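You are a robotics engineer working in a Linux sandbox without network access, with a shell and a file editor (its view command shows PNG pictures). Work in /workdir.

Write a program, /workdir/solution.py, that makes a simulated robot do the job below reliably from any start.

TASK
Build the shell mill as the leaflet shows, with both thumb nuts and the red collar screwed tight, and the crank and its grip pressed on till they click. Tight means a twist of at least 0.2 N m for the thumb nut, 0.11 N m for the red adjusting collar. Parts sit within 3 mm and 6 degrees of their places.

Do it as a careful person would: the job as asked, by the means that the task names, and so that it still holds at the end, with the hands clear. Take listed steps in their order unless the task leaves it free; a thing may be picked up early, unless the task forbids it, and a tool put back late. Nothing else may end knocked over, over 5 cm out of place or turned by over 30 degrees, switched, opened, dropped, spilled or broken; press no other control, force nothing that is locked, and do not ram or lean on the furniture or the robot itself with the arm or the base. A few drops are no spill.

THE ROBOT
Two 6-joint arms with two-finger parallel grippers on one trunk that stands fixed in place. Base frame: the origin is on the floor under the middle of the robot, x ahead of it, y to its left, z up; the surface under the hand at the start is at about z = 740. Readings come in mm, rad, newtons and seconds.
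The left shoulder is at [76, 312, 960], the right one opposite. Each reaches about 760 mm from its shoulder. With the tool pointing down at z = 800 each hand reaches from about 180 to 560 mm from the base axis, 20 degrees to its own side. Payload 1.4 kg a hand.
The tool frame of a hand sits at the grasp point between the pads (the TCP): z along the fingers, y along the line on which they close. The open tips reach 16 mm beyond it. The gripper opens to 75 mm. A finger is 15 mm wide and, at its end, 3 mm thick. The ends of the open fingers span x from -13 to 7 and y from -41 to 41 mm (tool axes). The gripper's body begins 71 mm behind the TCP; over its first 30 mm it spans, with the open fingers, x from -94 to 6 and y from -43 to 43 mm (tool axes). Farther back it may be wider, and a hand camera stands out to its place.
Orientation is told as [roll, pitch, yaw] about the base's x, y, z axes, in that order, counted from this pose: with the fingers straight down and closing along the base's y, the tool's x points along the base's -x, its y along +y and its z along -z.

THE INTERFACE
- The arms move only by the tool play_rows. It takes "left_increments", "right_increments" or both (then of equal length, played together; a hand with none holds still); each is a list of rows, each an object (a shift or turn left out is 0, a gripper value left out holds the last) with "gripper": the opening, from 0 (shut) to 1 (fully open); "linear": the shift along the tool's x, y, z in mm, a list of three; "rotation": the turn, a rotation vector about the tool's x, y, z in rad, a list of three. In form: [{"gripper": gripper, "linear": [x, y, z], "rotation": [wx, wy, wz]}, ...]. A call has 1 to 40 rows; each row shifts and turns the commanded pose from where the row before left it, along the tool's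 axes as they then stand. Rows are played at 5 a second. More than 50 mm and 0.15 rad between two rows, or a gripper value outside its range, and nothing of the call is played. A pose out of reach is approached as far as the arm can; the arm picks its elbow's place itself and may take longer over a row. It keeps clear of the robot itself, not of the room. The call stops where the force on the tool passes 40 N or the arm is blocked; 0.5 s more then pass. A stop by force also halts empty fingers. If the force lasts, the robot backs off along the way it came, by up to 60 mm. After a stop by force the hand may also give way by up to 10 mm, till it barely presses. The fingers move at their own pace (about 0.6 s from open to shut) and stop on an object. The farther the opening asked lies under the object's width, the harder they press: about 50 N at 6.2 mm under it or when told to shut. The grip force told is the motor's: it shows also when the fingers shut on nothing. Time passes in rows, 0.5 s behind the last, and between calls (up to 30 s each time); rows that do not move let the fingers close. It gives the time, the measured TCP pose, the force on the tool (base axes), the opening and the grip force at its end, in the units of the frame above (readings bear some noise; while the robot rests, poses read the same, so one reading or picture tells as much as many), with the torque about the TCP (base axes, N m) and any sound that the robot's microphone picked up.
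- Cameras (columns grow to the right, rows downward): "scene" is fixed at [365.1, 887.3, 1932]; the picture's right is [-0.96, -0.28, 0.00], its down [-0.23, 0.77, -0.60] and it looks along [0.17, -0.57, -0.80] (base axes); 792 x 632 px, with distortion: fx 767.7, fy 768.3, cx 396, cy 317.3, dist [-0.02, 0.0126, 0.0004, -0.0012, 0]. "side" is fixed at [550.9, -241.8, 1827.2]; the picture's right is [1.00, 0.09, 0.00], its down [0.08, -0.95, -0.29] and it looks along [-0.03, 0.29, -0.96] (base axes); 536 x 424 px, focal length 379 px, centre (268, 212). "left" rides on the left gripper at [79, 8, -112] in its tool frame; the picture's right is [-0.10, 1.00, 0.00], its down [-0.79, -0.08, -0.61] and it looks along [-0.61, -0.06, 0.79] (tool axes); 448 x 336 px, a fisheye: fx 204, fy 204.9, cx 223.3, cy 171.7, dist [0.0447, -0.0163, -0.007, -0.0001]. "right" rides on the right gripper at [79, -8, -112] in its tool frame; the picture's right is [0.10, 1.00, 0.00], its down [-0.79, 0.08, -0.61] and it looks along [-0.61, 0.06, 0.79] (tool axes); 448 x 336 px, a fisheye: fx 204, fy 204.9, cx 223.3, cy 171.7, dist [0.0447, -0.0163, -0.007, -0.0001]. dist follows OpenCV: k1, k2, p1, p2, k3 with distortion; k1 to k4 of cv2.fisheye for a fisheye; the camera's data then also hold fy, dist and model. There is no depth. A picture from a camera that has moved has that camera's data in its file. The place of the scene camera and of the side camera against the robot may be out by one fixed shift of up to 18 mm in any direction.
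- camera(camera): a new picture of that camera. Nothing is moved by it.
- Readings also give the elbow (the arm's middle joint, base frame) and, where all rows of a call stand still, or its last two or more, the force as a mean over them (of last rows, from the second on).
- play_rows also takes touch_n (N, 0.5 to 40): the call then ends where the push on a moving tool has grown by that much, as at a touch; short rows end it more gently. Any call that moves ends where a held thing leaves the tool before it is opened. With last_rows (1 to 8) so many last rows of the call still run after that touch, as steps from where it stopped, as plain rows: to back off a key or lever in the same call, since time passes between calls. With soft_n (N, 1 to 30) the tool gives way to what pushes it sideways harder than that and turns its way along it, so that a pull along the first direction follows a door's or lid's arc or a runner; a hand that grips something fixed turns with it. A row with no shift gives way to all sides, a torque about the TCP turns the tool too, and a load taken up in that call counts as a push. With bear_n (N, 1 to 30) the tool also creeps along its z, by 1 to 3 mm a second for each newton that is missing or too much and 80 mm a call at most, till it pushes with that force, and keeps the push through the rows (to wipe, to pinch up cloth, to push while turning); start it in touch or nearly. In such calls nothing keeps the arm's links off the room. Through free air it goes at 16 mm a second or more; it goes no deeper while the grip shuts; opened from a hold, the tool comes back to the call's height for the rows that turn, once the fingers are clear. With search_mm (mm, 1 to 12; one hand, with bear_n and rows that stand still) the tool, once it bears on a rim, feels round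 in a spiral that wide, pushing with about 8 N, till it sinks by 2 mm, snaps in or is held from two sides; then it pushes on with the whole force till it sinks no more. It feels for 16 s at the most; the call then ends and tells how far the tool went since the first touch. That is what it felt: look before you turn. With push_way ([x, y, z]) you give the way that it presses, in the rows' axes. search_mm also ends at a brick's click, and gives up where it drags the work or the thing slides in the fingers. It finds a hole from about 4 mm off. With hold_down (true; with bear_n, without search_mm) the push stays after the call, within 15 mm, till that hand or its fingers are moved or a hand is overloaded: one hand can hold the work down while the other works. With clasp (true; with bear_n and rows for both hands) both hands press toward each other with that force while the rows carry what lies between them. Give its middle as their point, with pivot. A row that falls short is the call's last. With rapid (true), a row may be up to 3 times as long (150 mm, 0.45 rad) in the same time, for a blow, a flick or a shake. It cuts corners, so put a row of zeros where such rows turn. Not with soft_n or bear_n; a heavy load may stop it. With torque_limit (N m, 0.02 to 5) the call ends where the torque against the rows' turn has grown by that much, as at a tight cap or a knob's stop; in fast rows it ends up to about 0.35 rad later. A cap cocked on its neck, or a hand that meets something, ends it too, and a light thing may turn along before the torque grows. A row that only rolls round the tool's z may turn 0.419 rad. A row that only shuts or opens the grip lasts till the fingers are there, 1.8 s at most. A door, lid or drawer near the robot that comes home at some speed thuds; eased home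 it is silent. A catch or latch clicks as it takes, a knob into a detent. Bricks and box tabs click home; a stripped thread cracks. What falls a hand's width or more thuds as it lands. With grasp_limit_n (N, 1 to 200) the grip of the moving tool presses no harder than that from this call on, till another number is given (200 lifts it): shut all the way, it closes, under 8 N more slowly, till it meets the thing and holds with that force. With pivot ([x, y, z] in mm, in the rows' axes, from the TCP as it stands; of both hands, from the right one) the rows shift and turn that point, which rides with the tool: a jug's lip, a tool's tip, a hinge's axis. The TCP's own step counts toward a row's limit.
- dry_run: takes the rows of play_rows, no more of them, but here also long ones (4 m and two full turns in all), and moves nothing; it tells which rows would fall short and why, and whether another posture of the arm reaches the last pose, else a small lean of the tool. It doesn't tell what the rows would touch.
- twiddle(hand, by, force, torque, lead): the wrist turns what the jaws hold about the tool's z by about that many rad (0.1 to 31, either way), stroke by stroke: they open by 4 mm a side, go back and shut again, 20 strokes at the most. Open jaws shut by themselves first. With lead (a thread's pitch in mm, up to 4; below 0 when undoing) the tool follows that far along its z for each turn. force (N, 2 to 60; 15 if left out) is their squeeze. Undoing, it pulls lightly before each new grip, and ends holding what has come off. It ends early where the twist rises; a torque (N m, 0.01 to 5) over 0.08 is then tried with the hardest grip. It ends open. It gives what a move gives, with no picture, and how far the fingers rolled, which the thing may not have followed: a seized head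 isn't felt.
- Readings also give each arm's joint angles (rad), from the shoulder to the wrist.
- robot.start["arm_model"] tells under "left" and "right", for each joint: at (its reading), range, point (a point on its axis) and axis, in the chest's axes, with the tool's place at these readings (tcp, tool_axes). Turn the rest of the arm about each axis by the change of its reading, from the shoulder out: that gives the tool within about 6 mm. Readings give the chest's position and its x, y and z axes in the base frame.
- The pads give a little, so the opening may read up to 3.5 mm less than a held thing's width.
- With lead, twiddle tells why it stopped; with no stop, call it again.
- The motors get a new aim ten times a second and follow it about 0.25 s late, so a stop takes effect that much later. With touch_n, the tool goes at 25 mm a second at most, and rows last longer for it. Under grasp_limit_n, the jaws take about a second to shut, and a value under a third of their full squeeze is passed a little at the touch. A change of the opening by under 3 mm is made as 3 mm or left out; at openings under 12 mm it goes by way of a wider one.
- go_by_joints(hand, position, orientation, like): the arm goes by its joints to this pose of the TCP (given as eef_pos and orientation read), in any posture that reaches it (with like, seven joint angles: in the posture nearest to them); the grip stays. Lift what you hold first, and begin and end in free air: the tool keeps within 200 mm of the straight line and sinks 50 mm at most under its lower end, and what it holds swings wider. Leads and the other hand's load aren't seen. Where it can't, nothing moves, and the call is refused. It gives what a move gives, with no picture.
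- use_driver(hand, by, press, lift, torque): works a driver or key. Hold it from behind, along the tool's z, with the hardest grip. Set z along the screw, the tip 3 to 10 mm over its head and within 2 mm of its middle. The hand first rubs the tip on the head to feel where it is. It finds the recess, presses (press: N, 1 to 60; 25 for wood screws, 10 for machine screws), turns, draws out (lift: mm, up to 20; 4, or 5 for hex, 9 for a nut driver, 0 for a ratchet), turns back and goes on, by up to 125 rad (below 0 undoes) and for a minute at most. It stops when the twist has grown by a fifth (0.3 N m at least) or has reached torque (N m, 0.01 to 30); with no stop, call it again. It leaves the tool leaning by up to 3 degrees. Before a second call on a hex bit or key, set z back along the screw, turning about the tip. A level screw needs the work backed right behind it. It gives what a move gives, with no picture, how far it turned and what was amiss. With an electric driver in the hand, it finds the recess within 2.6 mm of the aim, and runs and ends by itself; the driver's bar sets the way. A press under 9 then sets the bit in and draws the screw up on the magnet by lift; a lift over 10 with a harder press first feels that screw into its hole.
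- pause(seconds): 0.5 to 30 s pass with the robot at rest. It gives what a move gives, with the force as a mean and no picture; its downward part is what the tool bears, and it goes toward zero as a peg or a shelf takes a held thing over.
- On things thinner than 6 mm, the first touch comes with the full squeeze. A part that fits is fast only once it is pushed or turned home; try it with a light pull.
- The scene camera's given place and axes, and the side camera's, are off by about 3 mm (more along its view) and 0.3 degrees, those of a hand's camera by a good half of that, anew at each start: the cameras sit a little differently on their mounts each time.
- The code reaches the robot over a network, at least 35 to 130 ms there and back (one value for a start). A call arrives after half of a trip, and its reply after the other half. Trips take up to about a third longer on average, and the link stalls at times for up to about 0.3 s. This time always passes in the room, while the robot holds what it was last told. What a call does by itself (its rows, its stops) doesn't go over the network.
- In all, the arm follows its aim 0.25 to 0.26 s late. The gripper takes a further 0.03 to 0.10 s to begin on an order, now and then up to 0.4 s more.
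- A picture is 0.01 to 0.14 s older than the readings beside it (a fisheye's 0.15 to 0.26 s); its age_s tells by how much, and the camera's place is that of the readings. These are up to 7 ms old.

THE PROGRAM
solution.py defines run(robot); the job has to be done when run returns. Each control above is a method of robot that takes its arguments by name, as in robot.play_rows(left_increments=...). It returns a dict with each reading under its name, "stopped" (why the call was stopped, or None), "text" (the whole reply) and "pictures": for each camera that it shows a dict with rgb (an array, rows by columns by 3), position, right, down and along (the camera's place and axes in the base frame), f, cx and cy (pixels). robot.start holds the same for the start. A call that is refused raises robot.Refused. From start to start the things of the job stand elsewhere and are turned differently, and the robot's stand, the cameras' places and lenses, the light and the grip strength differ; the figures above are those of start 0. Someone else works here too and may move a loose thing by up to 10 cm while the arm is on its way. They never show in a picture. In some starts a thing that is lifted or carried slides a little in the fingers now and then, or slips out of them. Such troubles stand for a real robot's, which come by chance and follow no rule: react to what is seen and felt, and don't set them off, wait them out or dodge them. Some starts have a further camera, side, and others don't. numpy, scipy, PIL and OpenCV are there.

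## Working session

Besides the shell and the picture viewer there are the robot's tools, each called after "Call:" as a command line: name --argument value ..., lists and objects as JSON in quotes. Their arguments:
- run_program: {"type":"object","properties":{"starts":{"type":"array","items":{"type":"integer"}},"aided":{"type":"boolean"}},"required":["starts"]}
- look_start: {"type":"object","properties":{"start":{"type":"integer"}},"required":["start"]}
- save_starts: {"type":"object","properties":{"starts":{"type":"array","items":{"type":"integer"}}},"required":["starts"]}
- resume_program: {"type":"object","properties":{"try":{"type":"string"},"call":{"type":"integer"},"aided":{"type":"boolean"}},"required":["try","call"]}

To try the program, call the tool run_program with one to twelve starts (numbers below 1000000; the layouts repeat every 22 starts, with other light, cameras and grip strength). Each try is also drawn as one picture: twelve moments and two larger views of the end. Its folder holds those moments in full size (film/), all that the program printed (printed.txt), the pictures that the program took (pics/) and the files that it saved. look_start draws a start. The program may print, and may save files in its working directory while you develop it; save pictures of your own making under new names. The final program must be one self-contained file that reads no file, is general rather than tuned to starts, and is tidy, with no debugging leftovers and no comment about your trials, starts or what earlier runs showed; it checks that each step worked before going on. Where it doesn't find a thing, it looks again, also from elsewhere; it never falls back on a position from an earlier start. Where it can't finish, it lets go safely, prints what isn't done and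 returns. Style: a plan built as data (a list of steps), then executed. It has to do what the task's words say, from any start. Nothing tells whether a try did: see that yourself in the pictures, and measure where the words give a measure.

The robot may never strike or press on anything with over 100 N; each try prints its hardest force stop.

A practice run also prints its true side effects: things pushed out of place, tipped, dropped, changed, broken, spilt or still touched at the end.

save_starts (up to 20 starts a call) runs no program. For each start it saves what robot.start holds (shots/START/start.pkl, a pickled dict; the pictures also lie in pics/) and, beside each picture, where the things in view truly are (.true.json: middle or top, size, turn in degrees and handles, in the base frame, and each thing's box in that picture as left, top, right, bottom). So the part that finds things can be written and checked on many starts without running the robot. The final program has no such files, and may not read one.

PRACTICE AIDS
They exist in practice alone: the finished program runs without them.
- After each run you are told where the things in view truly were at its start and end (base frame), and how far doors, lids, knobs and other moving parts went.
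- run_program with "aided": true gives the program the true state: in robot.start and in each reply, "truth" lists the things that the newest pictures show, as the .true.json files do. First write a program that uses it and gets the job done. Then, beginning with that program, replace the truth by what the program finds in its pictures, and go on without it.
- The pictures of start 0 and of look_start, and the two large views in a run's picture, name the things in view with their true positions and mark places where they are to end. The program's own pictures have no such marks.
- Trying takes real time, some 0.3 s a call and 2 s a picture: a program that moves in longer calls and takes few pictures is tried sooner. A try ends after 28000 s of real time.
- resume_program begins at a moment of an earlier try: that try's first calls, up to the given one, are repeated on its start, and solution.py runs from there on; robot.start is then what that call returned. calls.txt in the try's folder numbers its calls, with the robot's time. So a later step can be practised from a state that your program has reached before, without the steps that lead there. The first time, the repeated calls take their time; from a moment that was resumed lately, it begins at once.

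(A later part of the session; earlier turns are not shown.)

View /workdir/v/a.png

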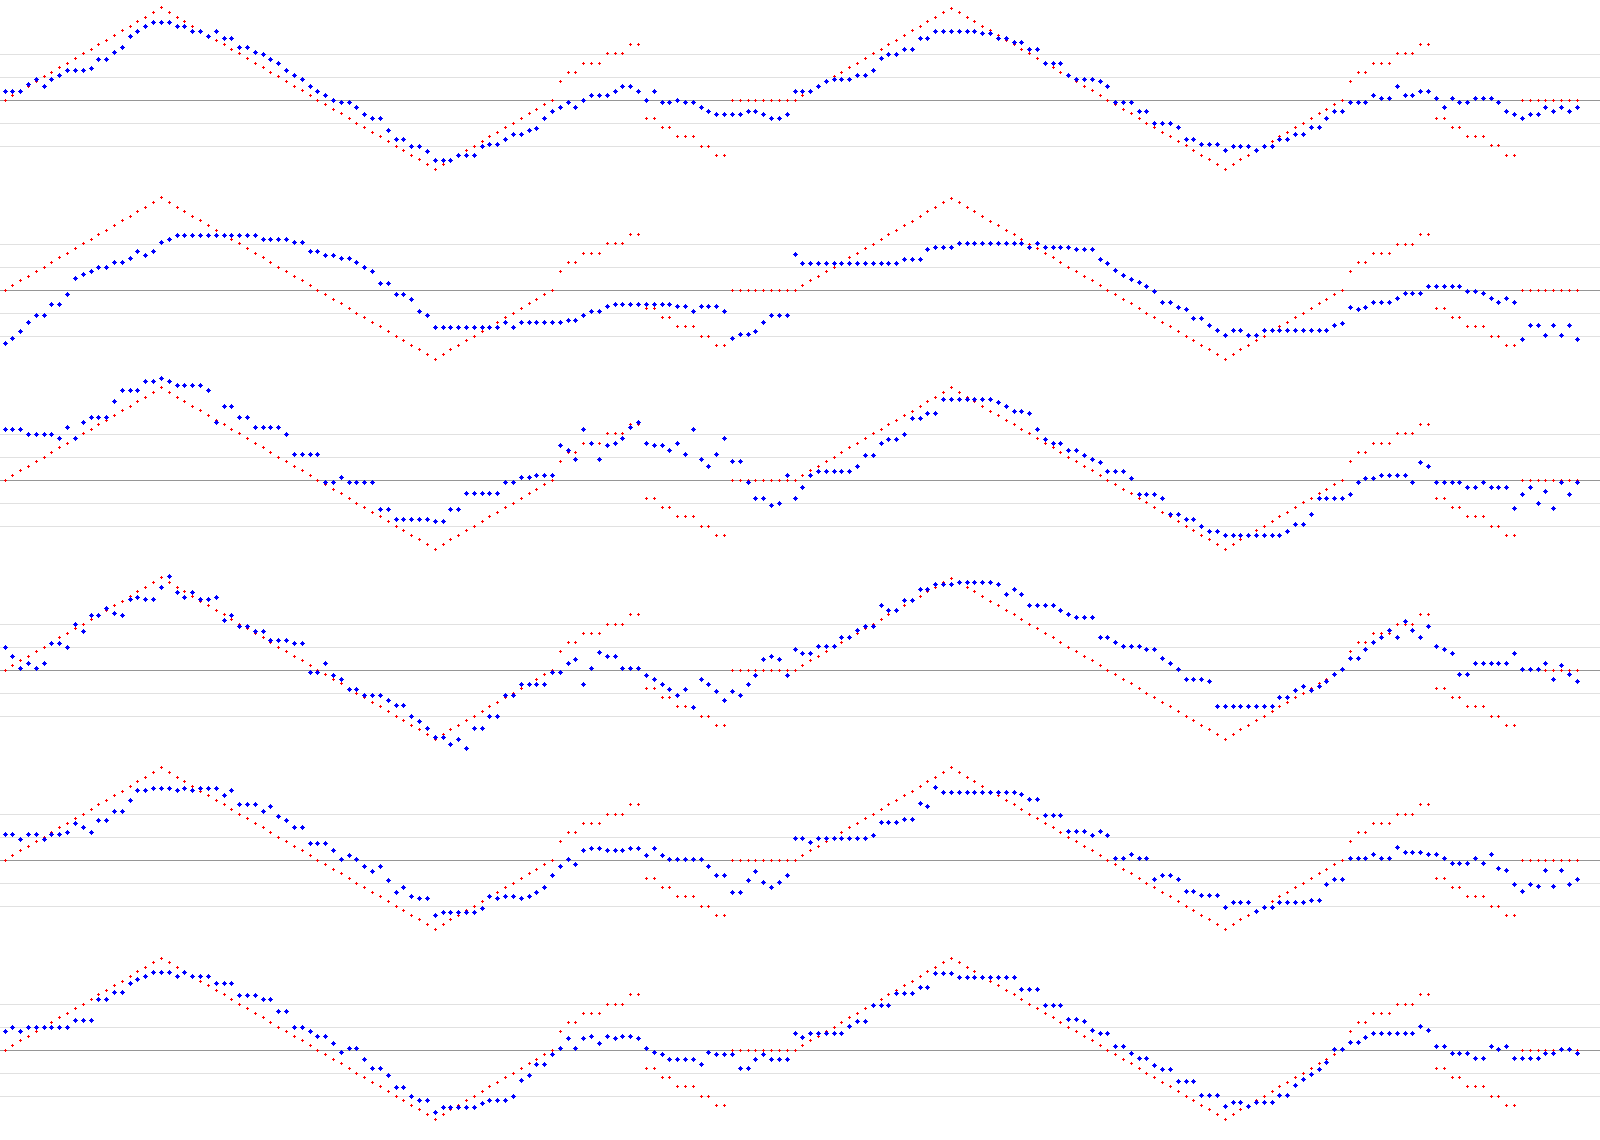

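```bash
cd /workdir; cat > cal3.py <<'E'
import io,contextlib
with contextlib.redirect_stdout(io.StringIO()): from cal2 import *
for st,h,Y,F,V in DATA[2:]:
    o=[]
    L=[i for i,v in enumerate(V) if v.tag.startswith('lash')];J=F[L[0]]['off']/10
    for i in L: o.append(np.linalg.solve(J.T@J+np.eye(6)*.01,J.T@(Y[i]-Y[L].mean(0))))
    o=np.array(o);print(st,h[0],'J1',o[:,0].round(1),'J5',o[:,4].round(1),'J6',o[:,5].round(1),o[:,1:4].std(0).round(1))
S=dict(off=[1.2,1.5,1.2,7,2,2.5],bt=[20,5,6],br=[.5,.5],ct=[1,1,1],cr=[.4]*3,sag=[1,1,1.5,1.5],gain=[.6]*6,ln=[1,1,1])
X=[]
for st,h,Y,F,V in DATA:
    A=np.vstack([np.hstack([f[k] for k in S]) for f in F]);s=np.concatenate(list(S.values()));X.append(np.linalg.solve(A.T@A/.5+np.diag(1/s**2),A.T@Y.ravel()/.5))
X=np.array(X);i=0
for k in S: n=len(S[k]);print(k,X[:,i:i+n].mean(0),X[:,i:i+n].std(0));i+=n
E
python3 cal3.py
```

```text
start5 l J1 [ 3.  -2.4 -1.8  1.4 -0.5  0.2] J5 [-0.2  0.1  0.8 -0.4  0.1 -0.5] J6 [-0.1  0.1 -0.2  0.4  0.9 -1.1] [0.4 0.6 0.6]
start5 r J1 [ 2.1 -2.5 -2.   0.7  1.2  0.5] J5 [-1.3  0.5  1.9 -0.8 -0.1 -0.1] J6 [ 0.   0.5 -0.5  0.2  0.4 -0.5] [1.3 1.2 0.6]
start8 l J1 [ 3.9 -3.3 -1.1 -1.   0.1  1.4] J5 [ 1.6 -1.3  0.3 -0.1 -0.8  0.3] J6 [ 0.8 -1.7  0.9 -0.5 -0.   0.5] [0.8 1.4 0.8]
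start8 r J1 [ 3.6 -1.4 -1.4  1.  -1.5 -0.3] J5 [ 0.3  0.1 -0.  -0.7  0.4 -0.1] J6 [-0.5  0.5  1.1  0.1  0.1 -1.3] [0.5 0.7 1. ]
start13 l J1 [ 3.  -2.5 -1.8  0.2  0.7  0.4] J5 [ 0.3 -0.2  0.3  0.9 -0.8 -0.5] J6 [-0.  -1.3 -0.2  1.5  0.5 -0.5] [0.5 0.8 0.7]
start13 r J1 [ 3.4 -1.4 -0.5 -0.1 -0.4 -1.1] J5 [-0.8  0.1  0.2 -0.   0.6 -0.1] J6 [ 0.   0.1  0.1  0.1  0.8 -1.1] [0.3 0.4 0.3]
off [ 0.2   0.14 -0.02  0.28  0.24  0.79] [0.7  0.59 0.21 6.22 1.64 2.3 ]
bt [-0.09 -0.29 -0.29] [14.8   2.99  2.23]
br [-0.18 -1.28] [0.38 0.53]
ct [ 1.78  0.07 -1.76] [0.67 0.53 0.63]
cr [-0.19 -0.21 -0.05] [0.17 0.19 0.1 ]
sag [0.64 0.29 0.62 0.74] [0.23 0.44 0.18 0.33]
gain [-0.11  0.18  0.26  0.19 -0.15 -0.13] [0.35 0.31 0.26 0.22 0.17 0.18]
ln [ 0.45  0.5  -0.28] [0.73 0.82 0.4 ]
```

```bash
cd /workdir && ls -la . src runs && cat src/kin.py src/cam.py src/geo.py
```

```text
.:
total 186416
drwxr-xr-x  8 agent agent     4096 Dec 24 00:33 .
drwxr-xr-x 22 root  root      4096 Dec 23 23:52 ..
-rw-r--r--  1 agent agent 95380758 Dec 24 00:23 ba0.pkl
-rw-r--r--  1 agent agent     3340 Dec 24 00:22 ba0.py
-rw-r--r--  1 agent agent 95381000 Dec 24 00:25 ba1.pkl
-rw-r--r--  1 agent agent     4085 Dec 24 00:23 ba1.py
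-rw-r--r--  1 agent agent     1324 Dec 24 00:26 cal.py
-rw-r--r--  1 agent agent     1692 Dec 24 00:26 cal2.py
-rw-r--r--  1 agent agent      819 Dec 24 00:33 cal3.py
-rw-r--r--  1 agent agent      483 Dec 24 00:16 d1.py
-rw-r--r--  1 agent agent      939 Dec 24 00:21 d2.py
-rw-r--r--  1 agent agent     1527 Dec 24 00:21 d3.py
-rw-r--r--  1 agent agent      963 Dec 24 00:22 d4.py
-rw-r--r--  1 agent agent     1595 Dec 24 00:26 d5.py
-rw-r--r--  1 agent agent      585 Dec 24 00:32 d6.py
-rw-r--r--  1 agent agent      930 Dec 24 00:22 dv.py
-rw-r--r--  1 agent agent     1346 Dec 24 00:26 fr.py
-rw-r--r--  1 agent agent      717 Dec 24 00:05 k0.py
-rw-r--r--  1 agent agent      955 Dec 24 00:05 k1.py
-rw-r--r--  1 agent agent     1676 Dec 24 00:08 leaf.py
-rw-r--r--  1 agent agent      792 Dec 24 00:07 mont.py
drwxr-xr-x  2 agent agent     4096 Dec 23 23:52 pics
drwxr-xr-x 10 agent agent     4096 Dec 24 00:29 runs
drwxr-xr-x 42 agent agent     4096 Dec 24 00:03 shots
-rw-r--r--  1 agent agent     3949 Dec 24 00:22 shp.py
-rw-r--r--  1 agent agent     5980 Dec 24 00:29 solution.py
drwxr-xr-x  2 agent agent     4096 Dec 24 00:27 src
drwxr-xr-x  3 agent agent     4096 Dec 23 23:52 start0
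-rw-r--r--  1 agent agent      676 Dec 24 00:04 stats_.py
drwxr-xr-x  2 agent agent     4096 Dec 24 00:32 v

runs:
total 40
drwxr-xr-x 10 agent agent 4096 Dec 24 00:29 .
drwxr-xr-x  8 agent agent 4096 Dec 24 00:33 ..
drwxr-xr-x  3 agent agent 4096 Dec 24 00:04 003_start4
drwxr-xr-x  4 agent agent 4096 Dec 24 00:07 004_start0
drwxr-xr-x  4 agent agent 4096 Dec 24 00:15 005_start0
drwxr-xr-x  4 agent agent 4096 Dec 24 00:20 006_start13
drwxr-xr-x  4 agent agent 4096 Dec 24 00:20 006_start5
drwxr-xr-x  4 agent agent 4096 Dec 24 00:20 006_start8
drwxr-xr-x  4 agent agent 4096 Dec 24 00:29 007_start0
drwxr-xr-x  4 agent agent 4096 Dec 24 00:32 008_start0

src:
total 52
drwxr-xr-x 2 agent agent 4096 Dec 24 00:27 .
drwxr-xr-x 8 agent agent 4096 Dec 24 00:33 ..
-rw-r--r-- 1 agent agent 6964 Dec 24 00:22 cam.py
-rw-r--r-- 1 agent agent  773 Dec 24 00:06 e1.py
-rw-r--r-- 1 agent agent 2601 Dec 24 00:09 e2.py
-rw-r--r-- 1 agent agent 1455 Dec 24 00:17 e3.py
-rw-r--r-- 1 agent agent  861 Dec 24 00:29 e4.py
-rw-r--r-- 1 agent agent 8455 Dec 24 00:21 geo.py
-rw-r--r-- 1 agent agent 3242 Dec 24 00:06 kin.py
-rw-r--r-- 1 agent agent 1877 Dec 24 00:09 x0.py
import math
import numpy as np
from scipy.spatial.transform import Rotation

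UP = np.array([0.0, 0.0, 1.0])
DOWN_POSE = np.diag([-1.0, 1.0, -1.0])
SIDE = {"left": 1.0, "right": -1.0}
UPPER, FORE, FORE_ANGLE = 264.0, math.hypot(245.0, 60.0), math.atan2(60.0, 245.0)
WRIST, HAND, CRANKED = 74.0, 166.3, 44.0
JOINT_LOW = np.array([-2.583, -1.536, 0.035, -1.536, 0.035, -2.059])
JOINT_HIGH = np.array([3.019, 2.059, 3.054, 1.536, 3.107, 2.059])


def unit(v):
    v = np.asarray(v, float)
    return v / max(np.linalg.norm(v), 1e-12)


def turn(vector):
    return Rotation.from_rotvec(np.asarray(vector, float)).as_matrix()


def turn_vector(matrix):
    return Rotation.from_matrix(matrix).as_rotvec()


def yawed(angle):
    return turn([0.0, 0.0, angle])


def pose(rotation=None, position=(0.0, 0.0, 0.0)):
    out = np.eye(4)
    if rotation is not None:
        out[:3, :3] = rotation
    out[:3, 3] = position
    return out


def inverse(p):
    return pose(p[:3, :3].T, -p[:3, :3].T @ p[:3, 3])


def apply(p, points):
    return np.asarray(points, float) @ p[:3, :3].T + p[:3, 3]


def attitude(heading, pitch):
    """Tool axes with level jaws, the fingers leaning by pitch from straight down toward heading."""
    return yawed(heading) @ turn([0.0, -pitch, 0.0]) @ DOWN_POSE


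def joints_for(hand, tool):
    """The six joint angles that give this tool pose, or None beyond the arm's length."""
    x, z = tool[:3, 0], tool[:3, 2]
    w = tool[:3, 3] - CRANKED * x - HAND * z - np.array([60.0, 300.0 * SIDE[hand], 960.0])
    azimuth = math.atan2(w[1], w[0])
    out = np.array([math.cos(azimuth), math.sin(azimuth), 0.0])
    across = np.array([-out[1], out[0], 0.0])
    dip = math.atan2(-z[2], z @ out)
    r = w @ out - 20.0 - WRIST * math.cos(dip)
    h = w[2] + WRIST * math.sin(dip)
    c = (r * r + h * h - UPPER ** 2 - FORE ** 2) / (2 * UPPER * FORE)
    if abs(c) >= 1.0:
        return None
    bend = math.acos(c)
    shoulder = math.atan2(r, h) - math.atan2(FORE * math.sin(bend), UPPER + FORE * c)
    elbow = bend + FORE_ANGLE
    wrist = dip - (shoulder + elbow - math.pi / 2)
    swing = math.asin(max(-1.0, min(1.0, z @ across)))
    normal = -math.sin(dip) * out - math.cos(dip) * UP
    roll = math.atan2(np.cross(normal, x) @ z, normal @ x)
    s = SIDE[hand]
    return np.array([-s * azimuth, shoulder, elbow, wrist, math.pi / 2 + s * swing, -s * roll])


def frames_for(hand, q):
    """Each joint's (point, axis) and the tool pose at the joint angles q."""
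    s = SIDE[hand]
    rot, point = yawed(-s * q[0]), np.array([60.0, 300.0 * s, 960.0])
    axes = [(point, -s * UP)]
    point = point + rot @ [20.0, 0.0, 0.0]
    across = rot[:, 1]
    for angle, link in ((q[1], [0.0, 0.0, UPPER]), (q[2] - math.pi / 2, [245.0, 0.0, 60.0]), (q[3], [WRIST, 0.0, 0.0])):
        axes.append((point, across))
        rot = rot @ turn([0.0, angle, 0.0])
        point = point + rot @ link
    axes.append((point, s * rot[:, 2]))
    rot = rot @ yawed(s * (q[4] - math.pi / 2))
    axes.append((point, -s * rot[:, 0]))
    rot = rot @ turn([-s * q[5], 0.0, 0.0])
    return axes, pose(rot @ turn([0.0, math.pi / 2, 0.0]), point + rot @ [HAND, 0.0, -CRANKED])


def tool_for(hand, q):
    return frames_for(hand, q)[1]
from functools import cached_property
import cv2

BLURS = (5.0, 2.5, 1.2)


class View:
    """A picture with its lens and the pose of its camera (x right, y down, z along)."""

    def __init__(self, name, picture):
        self.name = name
        self.rgb = np.ascontiguousarray(picture["rgb"])
        axes = np.column_stack([picture["right"], picture["down"], picture["along"]])
        self.told = pose(Rotation.from_matrix(axes).as_matrix(), picture["position"])
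        self.pose = self.told.copy()
        self.focal = np.array([picture["f"], picture.get("fy", picture["f"])], float)
        self.centre = np.array([picture["cx"], picture["cy"]], float)
        self.fisheye = picture.get("model") == "fisheye"
        self.dist = np.array(picture.get("dist", np.zeros(5)), float)

    def pixels(self, points):
        """Where points given in the camera's axes fall in the picture."""
        k, xy, z = self.dist, points[..., :2], points[..., 2]
        if self.fisheye:
            r = np.maximum(np.hypot(xy[..., 0], xy[..., 1]), 1e-9)
            t = np.arctan2(r, z)
            s = np.minimum(t * t, 1.9)
            flat = xy * (t * (1 + s * (k[0] + s * (k[1] + s * (k[2] + s * k[3])))) / r)[..., None]
        else:
            x, y = xy[..., 0] / np.maximum(z, 1.0), xy[..., 1] / np.maximum(z, 1.0)
            s = np.minimum(x * x + y * y, 1.5)
            gain = 1 + s * (k[0] + s * (k[1] + s * k[4]))
            flat = np.stack([x * gain + 2 * k[2] * x * y + k[3] * (s + 2 * x * x),
                             y * gain + 2 * k[3] * x * y + k[2] * (s + 2 * y * y)], -1)
        return flat * self.focal + self.centre

    def rays(self, pixels):
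        """Unit directions, in the camera's axes, of the rays through pixels."""
        k, flat = self.dist, (np.asarray(pixels, float) - self.centre) / self.focal
        if self.fisheye:
            bent = np.maximum(np.hypot(flat[..., 0], flat[..., 1]), 1e-9)
            t = bent
            for _ in range(5):
                s = np.minimum(t * t, 1.9)
                t = bent / (1 + s * (k[0] + s * (k[1] + s * (k[2] + s * k[3]))))
            return np.concatenate([flat * (np.sin(t) / bent)[..., None], np.cos(t)[..., None]], -1)
        ray = np.concatenate([flat, np.ones_like(flat[..., :1])], -1)
        for _ in range(4):
            ray[..., :2] += flat - (self.pixels(ray) - self.centre) / self.focal
        return ray / np.linalg.norm(ray, axis=-1, keepdims=True)

    def project(self, points):
        return self.pixels(apply(inverse(self.pose), points))

    def slopes(self, points):
        """The pixels of base-frame points and their change with each coordinate (n x 2 x 3)."""
        uv = self.project(points[:, None] + np.vstack([np.zeros(3), 0.01 * np.eye(3)]))
        return uv[:, 0], (uv[:, 1:] - uv[:, :1]).transpose(0, 2, 1) / 0.01

    def shows(self, uv, margin=3.0):
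        inside = np.all((uv > margin) & (uv < np.array(self.rgb.shape[1::-1]) - 1 - margin), -1)
        return inside & (np.linalg.norm(uv - self.centre, axis=-1) < 221 - margin) if self.fisheye else inside

    @cached_property
    def gradient(self):
        smooth = cv2.GaussianBlur(self.rgb.astype(np.float32), (0, 0), 0.6)
        smooth *= 150.0 / np.percentile(smooth[::4, ::4].mean(-1), 80)
        return [cv2.Scharr(smooth, cv2.CV_32F, 1 - k, k, scale=1 / 32) for k in (0, 1)]

    @cached_property
    def edge_maps(self):
        """For each blur and each of eight directions: how near a matching edge is, less the local clutter."""
        gx, gy = self.gradient
        xx, yy, xy = (gx * gx).sum(-1), (gy * gy).sum(-1), (gx * gy).sum(-1)
        angle, strength = 0.5 * np.arctan2(2 * xy, xx - yy), np.sqrt(xx + yy)
        thin = cv2.Canny((10 * strength * np.cos(angle)).astype(np.int16),
                         (10 * strength * np.sin(angle)).astype(np.int16), 60, 110, L2gradient=True) > 0
        weight = thin * np.minimum(strength / 22.0, 1.0)
        maps = {blur: [] for blur in BLURS}
        for k in range(8):
            layer = (weight * np.clip(3.2 * np.cos(2 * angle - k * math.pi / 4) - 1.7, 0, 1)).astype(np.float32)
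            for blur in BLURS:
                near = np.minimum(cv2.GaussianBlur(layer, (0, 0), blur) * (2.5 * blur), 1.0)
                maps[blur].append(near - 0.7 * cv2.blur(near, (int(4 * blur) * 2 + 9,) * 2))
        return {blur: np.array(layers) for blur, layers in maps.items()}

    def edge_score(self, uv, normals, blur):
        """How well picture edges back each of these edge points, for any number of placings."""
        maps = self.edge_maps[blur]
        _, rows, columns = maps.shape
        layer = np.rint(np.arctan2(normals[..., 1], normals[..., 0]) * 8 / math.pi).astype(np.int32) % 8
        u = np.clip(uv[..., 0] + 0.5, 0, columns - 1).astype(np.int32)
        v = np.clip(uv[..., 1] + 0.5, 0, rows - 1).astype(np.int32)
        return maps.ravel()[(layer * rows + v) * columns + u]

    def edge_marks(self, uv, normals, reach):
        """Offsets and weights of the picture's edges that cross each point's normal."""
        steps = np.arange(-reach, reach + 0.1, 0.5)
        line = (uv[:, None] + steps[:, None] * normals[:, None]).astype(np.float32)
        gx, gy = (cv2.remap(g, line[..., 0], line[..., 1], cv2.INTER_CUBIC) for g in self.gradient)
        nx, ny = normals[:, 0, None, None], normals[:, 1, None, None]
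        across, along = np.linalg.norm(gx * nx + gy * ny, axis=-1), np.linalg.norm(gy * nx - gx * ny, axis=-1)
        before, here, after = across[:, :-2], across[:, 1:-1], across[:, 2:]
        peak = (here > before) & (here >= after) & (here > 1.8 * along[:, 1:-1])
        offsets = steps[1:-1] + 0.25 * (after - before) / np.maximum(2 * here - before - after, 1e-6)
        order = np.argsort(-here * peak, axis=1)[:, :4]
        weights = peak * np.clip((here - 5.0) / 15.0, 0, 1)
        return np.take_along_axis(offsets * peak, order, 1), np.take_along_axis(weights, order, 1)


def outline(view, shape, place, others=(), spacing=3.0):
    """A thing's edge points in a view: base-frame points, pixels, normals, and pixels a mm along the normals."""
    eye = view.pose[:3, 3]
    scale = np.linalg.norm(apply(place, shape.middle) - eye) / view.focal[0]
    points, ways = shape.edges(apply(inverse(place), eye), spacing * scale)
    points, ways = apply(place, points), ways @ place[:3, :3].T
    uv, slopes = view.slopes(points)
    keep = np.flatnonzero(view.shows(uv))
    for other, at in others:
        back, reach = inverse(at), np.linalg.norm(points[keep] - eye, axis=1)
        rays = ((points[keep] - eye) / reach[:, None]) @ at[:3, :3]
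        keep = keep[other.cast(apply(back, eye), rays)[0] > reach - 1.5]
    along = np.einsum("nij,nj->ni", slopes[keep], ways[keep])
    normals = along[:, ::-1] * [1, -1] / (np.linalg.norm(along, axis=1, keepdims=True) + 1e-9)
    return points[keep], uv[keep], normals, np.einsum("ni,nij->nj", normals, slopes[keep])
from scipy.spatial import ConvexHull


def spaced(start, end, step):
    """Points evenly spread along a line, half a step in from its ends."""
    start, end = np.asarray(start, float), np.asarray(end, float)
    count = max(1, int(np.linalg.norm(end - start) / step + 0.513))
    return start + (end - start) * ((np.arange(count) + 0.5) / count)[:, None]


def circle(radius, step):
    """Unit spokes of a circle in the plane z = 0, about a step apart at this radius."""
    count = max(8, int(2 * math.pi * radius / step))
    angle = 2 * math.pi * np.arange(count) / count
    return np.column_stack([np.cos(angle), np.sin(angle), np.zeros(count)])


class Lathe:
    """A solid of revolution; its outline of (radius, height) runs counter-clockwise."""

    def __init__(self, paint, outline, at=(0.0, 0.0, 0.0), rotation=None):
        self.paint, self.frame = paint, pose(rotation, at)
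        self.start = np.array(outline, float)
        self.run = np.roll(self.start, -1, 0) - self.start

    def distance(self, points):
        local = apply(inverse(self.frame), points)
        gap = np.stack([np.hypot(local[:, 0], local[:, 1]), local[:, 2]], -1)[:, None] - self.start
        along = np.clip((gap * self.run).sum(-1) / (self.run ** 2).sum(-1), 0, 1)
        nearest = np.linalg.norm(gap - along[..., None] * self.run, axis=-1).min(1)
        rise = np.where(self.run[:, 1] == 0, 1e-9, self.run[:, 1])
        crossed = ((gap[..., 1] < 0) != (gap[..., 1] < rise)) & (gap[..., 0] < gap[..., 1] / rise * self.run[:, 0])
        return np.where(crossed.sum(1) % 2 == 1, -nearest, nearest)

    def creases(self, step):
        for (r, z), before, after in zip(self.start, np.roll(self.run, 1, 0), self.run):
            if r > 0:
                spokes = circle(r, step)
                faces = [(spokes * unit(run)[1] - UP * unit(run)[0]) @ self.frame[:3, :3].T for run in (before, after)]
                yield apply(self.frame, spokes * r + UP * z), np.cross(UP, spokes) @ self.frame[:3, :3].T, *faces

    def skin(self, step):
        rings = [p for a, run in zip(self.start, self.run) for p in [a, *spaced(a, a + run, step)[1:-1]]]
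        return np.vstack([apply(self.frame, circle(r, step) * r + UP * z) for r, z in rings if r > 0])


class Hull:
    """A convex solid given by its corners."""

    def __init__(self, paint, corners):
        self.paint, self.corners = paint, np.array(corners, float)
        planes = ConvexHull(self.corners).equations
        self.planes = planes[np.unique(planes.round(5), axis=0, return_index=True)[1]]

    def distance(self, points):
        return (points @ self.planes[:, :3].T + self.planes[:, 3]).max(-1)

    def creases(self, step):
        touch = abs(self.corners @ self.planes[:, :3].T + self.planes[:, 3]) < 1e-5
        for i, j in zip(*np.triu_indices(len(self.corners), 1)):
            faces = self.planes[touch[i] & touch[j], :3]
            if len(faces) == 2:
                points = spaced(self.corners[i], self.corners[j], step)
                yield points, *(np.tile(v, (len(points), 1)) for v in (unit(self.corners[j] - self.corners[i]), *faces))

    def skin(self, step):
        return np.vstack([self.corners] + [crease[0] for crease in self.creases(step)])


def block(paint, xs, ys, zs, yaw=0.0):
    return Hull(paint, np.array([(x, y, z) for x in xs for y in ys for z in zs], float) @ yawed(yaw).T)


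class Shape:
    """A rigid thing made of lathes and hulls."""

    def __init__(self, solids, step=1.5):
        self.solids, self.step = solids, step
        self.skin = np.vstack([solid.skin(5.0) for solid in solids])
        self.middle = (self.skin.min(0) + self.skin.max(0)) / 2
        self.radius = np.linalg.norm(self.skin - self.middle, axis=1).max()
        self.hulls = [(i, s) for i, s in enumerate(solids) if isinstance(s, Hull)]
        self.bands = np.array([[*s.frame[:3, 3], *s.frame[:3, 2], *a, *run, i] for i, s in enumerate(solids)
                               if isinstance(s, Lathe) for a, run in zip(s.start, s.run)
                               if a[0] > 0 or run[0] > 0]).reshape(-1, 11)
        points, ways, first, second = (np.vstack(c) for c in zip(*(c for s in solids for c in s.creases(step))))
        aside = np.cross(ways, first + second)
        aside /= np.linalg.norm(aside, axis=1, keepdims=True)
        out = np.cross(aside, ways)
        bare = np.min([self.distance(points + 0.1 * out + sign * 0.3 * aside) for sign in (-1, 1)], 0) > 0
        self.creases = points[bare], ways[bare], first[bare], second[bare]

    def distance(self, points):
        return np.min([solid.distance(points) for solid in self.solids], 0)

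    def cast(self, eye, rays):
        """How far unit rays from the eye go till they meet the shape, and which solid they meet."""
        depth, solid = np.full(len(rays), np.inf), np.zeros(len(rays), int)
        to_middle = self.middle - eye
        near = np.flatnonzero(to_middle @ to_middle - np.maximum(rays @ to_middle, 0) ** 2 < self.radius ** 2)
        if not len(near):
            return depth, solid
        rays, hits, owners = rays[near], [], []
        with np.errstate(all="ignore"):
            if len(self.bands):
                gap, axis = eye - self.bands[:, :3], self.bands[:, 3:6]
                r0, z0, dr, dz, owner = self.bands[:, 6:].T
                height, climb = (gap * axis).sum(1), rays @ axis.T
                qa, qb, qc = 1 - climb ** 2, rays @ gap.T - height * climb, (gap ** 2).sum(1) - height ** 2
                u, v = r0 * dz + dr * (height - z0), dr * climb
                a, b, c = dz * dz * qa - v * v, dz * dz * qb - u * v, dz * dz * qc - u * u
                root = np.where(dz == 0, 0.0, np.sqrt(b * b - a * c))
                t = (-b - np.sign(dz) * root) / a
                r, z = np.sqrt((qa * t + 2 * qb) * t + qc) - r0, height + t * climb - z0
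                along = (r * dr + z * dz) / (dr * dr + dz * dz)
                hits.append(np.where((t > 0) & (along >= 0) & (along <= 1) & (abs(r * dz - z * dr) < 0.05), t, np.inf))
                owners += list(owner)
            for index, hull in self.hulls:
                slope = hull.planes[:, :3] @ rays.T
                t = -(hull.planes[:, :3] @ eye + hull.planes[:, 3])[:, None] / slope
                enter, leave = np.where(slope < 0, t, 0.0).max(0), np.where(slope >= 0, t, np.inf).min(0)
                hits.append(np.where((enter < leave) & (enter > 0), enter, np.inf)[:, None])
                owners.append(index)
        hits = np.hstack(hits)
        depth[near], solid[near] = hits.min(1), np.array(owners, int)[hits.argmin(1)]
        return depth, solid

    def edges(self, eye, spacing):
        """Points and directions of the creases and outlines that the eye sees."""
        points, ways, first, second = self.creases
        front = [((eye - points) * face).sum(1) > 0 for face in (first, second)]
        shown = (front[0] != front[1]) | (front[0] & ((first * second).sum(1) < 0.6))
        points, ways = [points[shown]], [ways[shown]]
        origin, axis, (r0, z0, dr, dz) = self.bands[:, :3], self.bands[:, 3:6], self.bands[:, 6:10].T
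        height = ((eye - origin) * axis).sum(1)
        toward = eye - origin - height[:, None] * axis
        away = np.linalg.norm(toward, axis=1) + 1e-9
        cosine = (r0 * dz + dr * (height - z0)) / (dz * away + 1e-12)
        counts = np.where(abs(cosine) < 1, np.hypot(dr, dz) / self.step + 0.513, 0).astype(int)
        band = np.repeat(np.arange(len(counts)), counts)
        along = ((np.arange(len(band)) - (np.cumsum(counts) - counts)[band] + 0.5) / counts[band])[:, None]
        toward, axis, cosine = (toward / away[:, None])[band], axis[band], cosine[band, None]
        for sign in (-1, 1):
            spoke = toward * cosine + sign * np.cross(axis, toward) * np.sqrt(1 - cosine ** 2)
            run = spoke * dr[band, None] + axis * dz[band, None]
            points.append(origin[band] + spoke * r0[band, None] + axis * z0[band, None] + along * run)
            ways.append(run / np.linalg.norm(run, axis=1, keepdims=True))
        points, ways = np.vstack(points), np.vstack(ways)
        pick = np.arange(0, len(points) - 0.5, max(1.0, spacing / self.step)).astype(int)
        points, ways = points[pick], ways[pick]
        reach = np.linalg.norm(points - eye, axis=1)
        seen = self.cast(eye, (points - eye) / reach[:, None])[0] > reach - 0.4
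        return points[seen], ways[seen]
```

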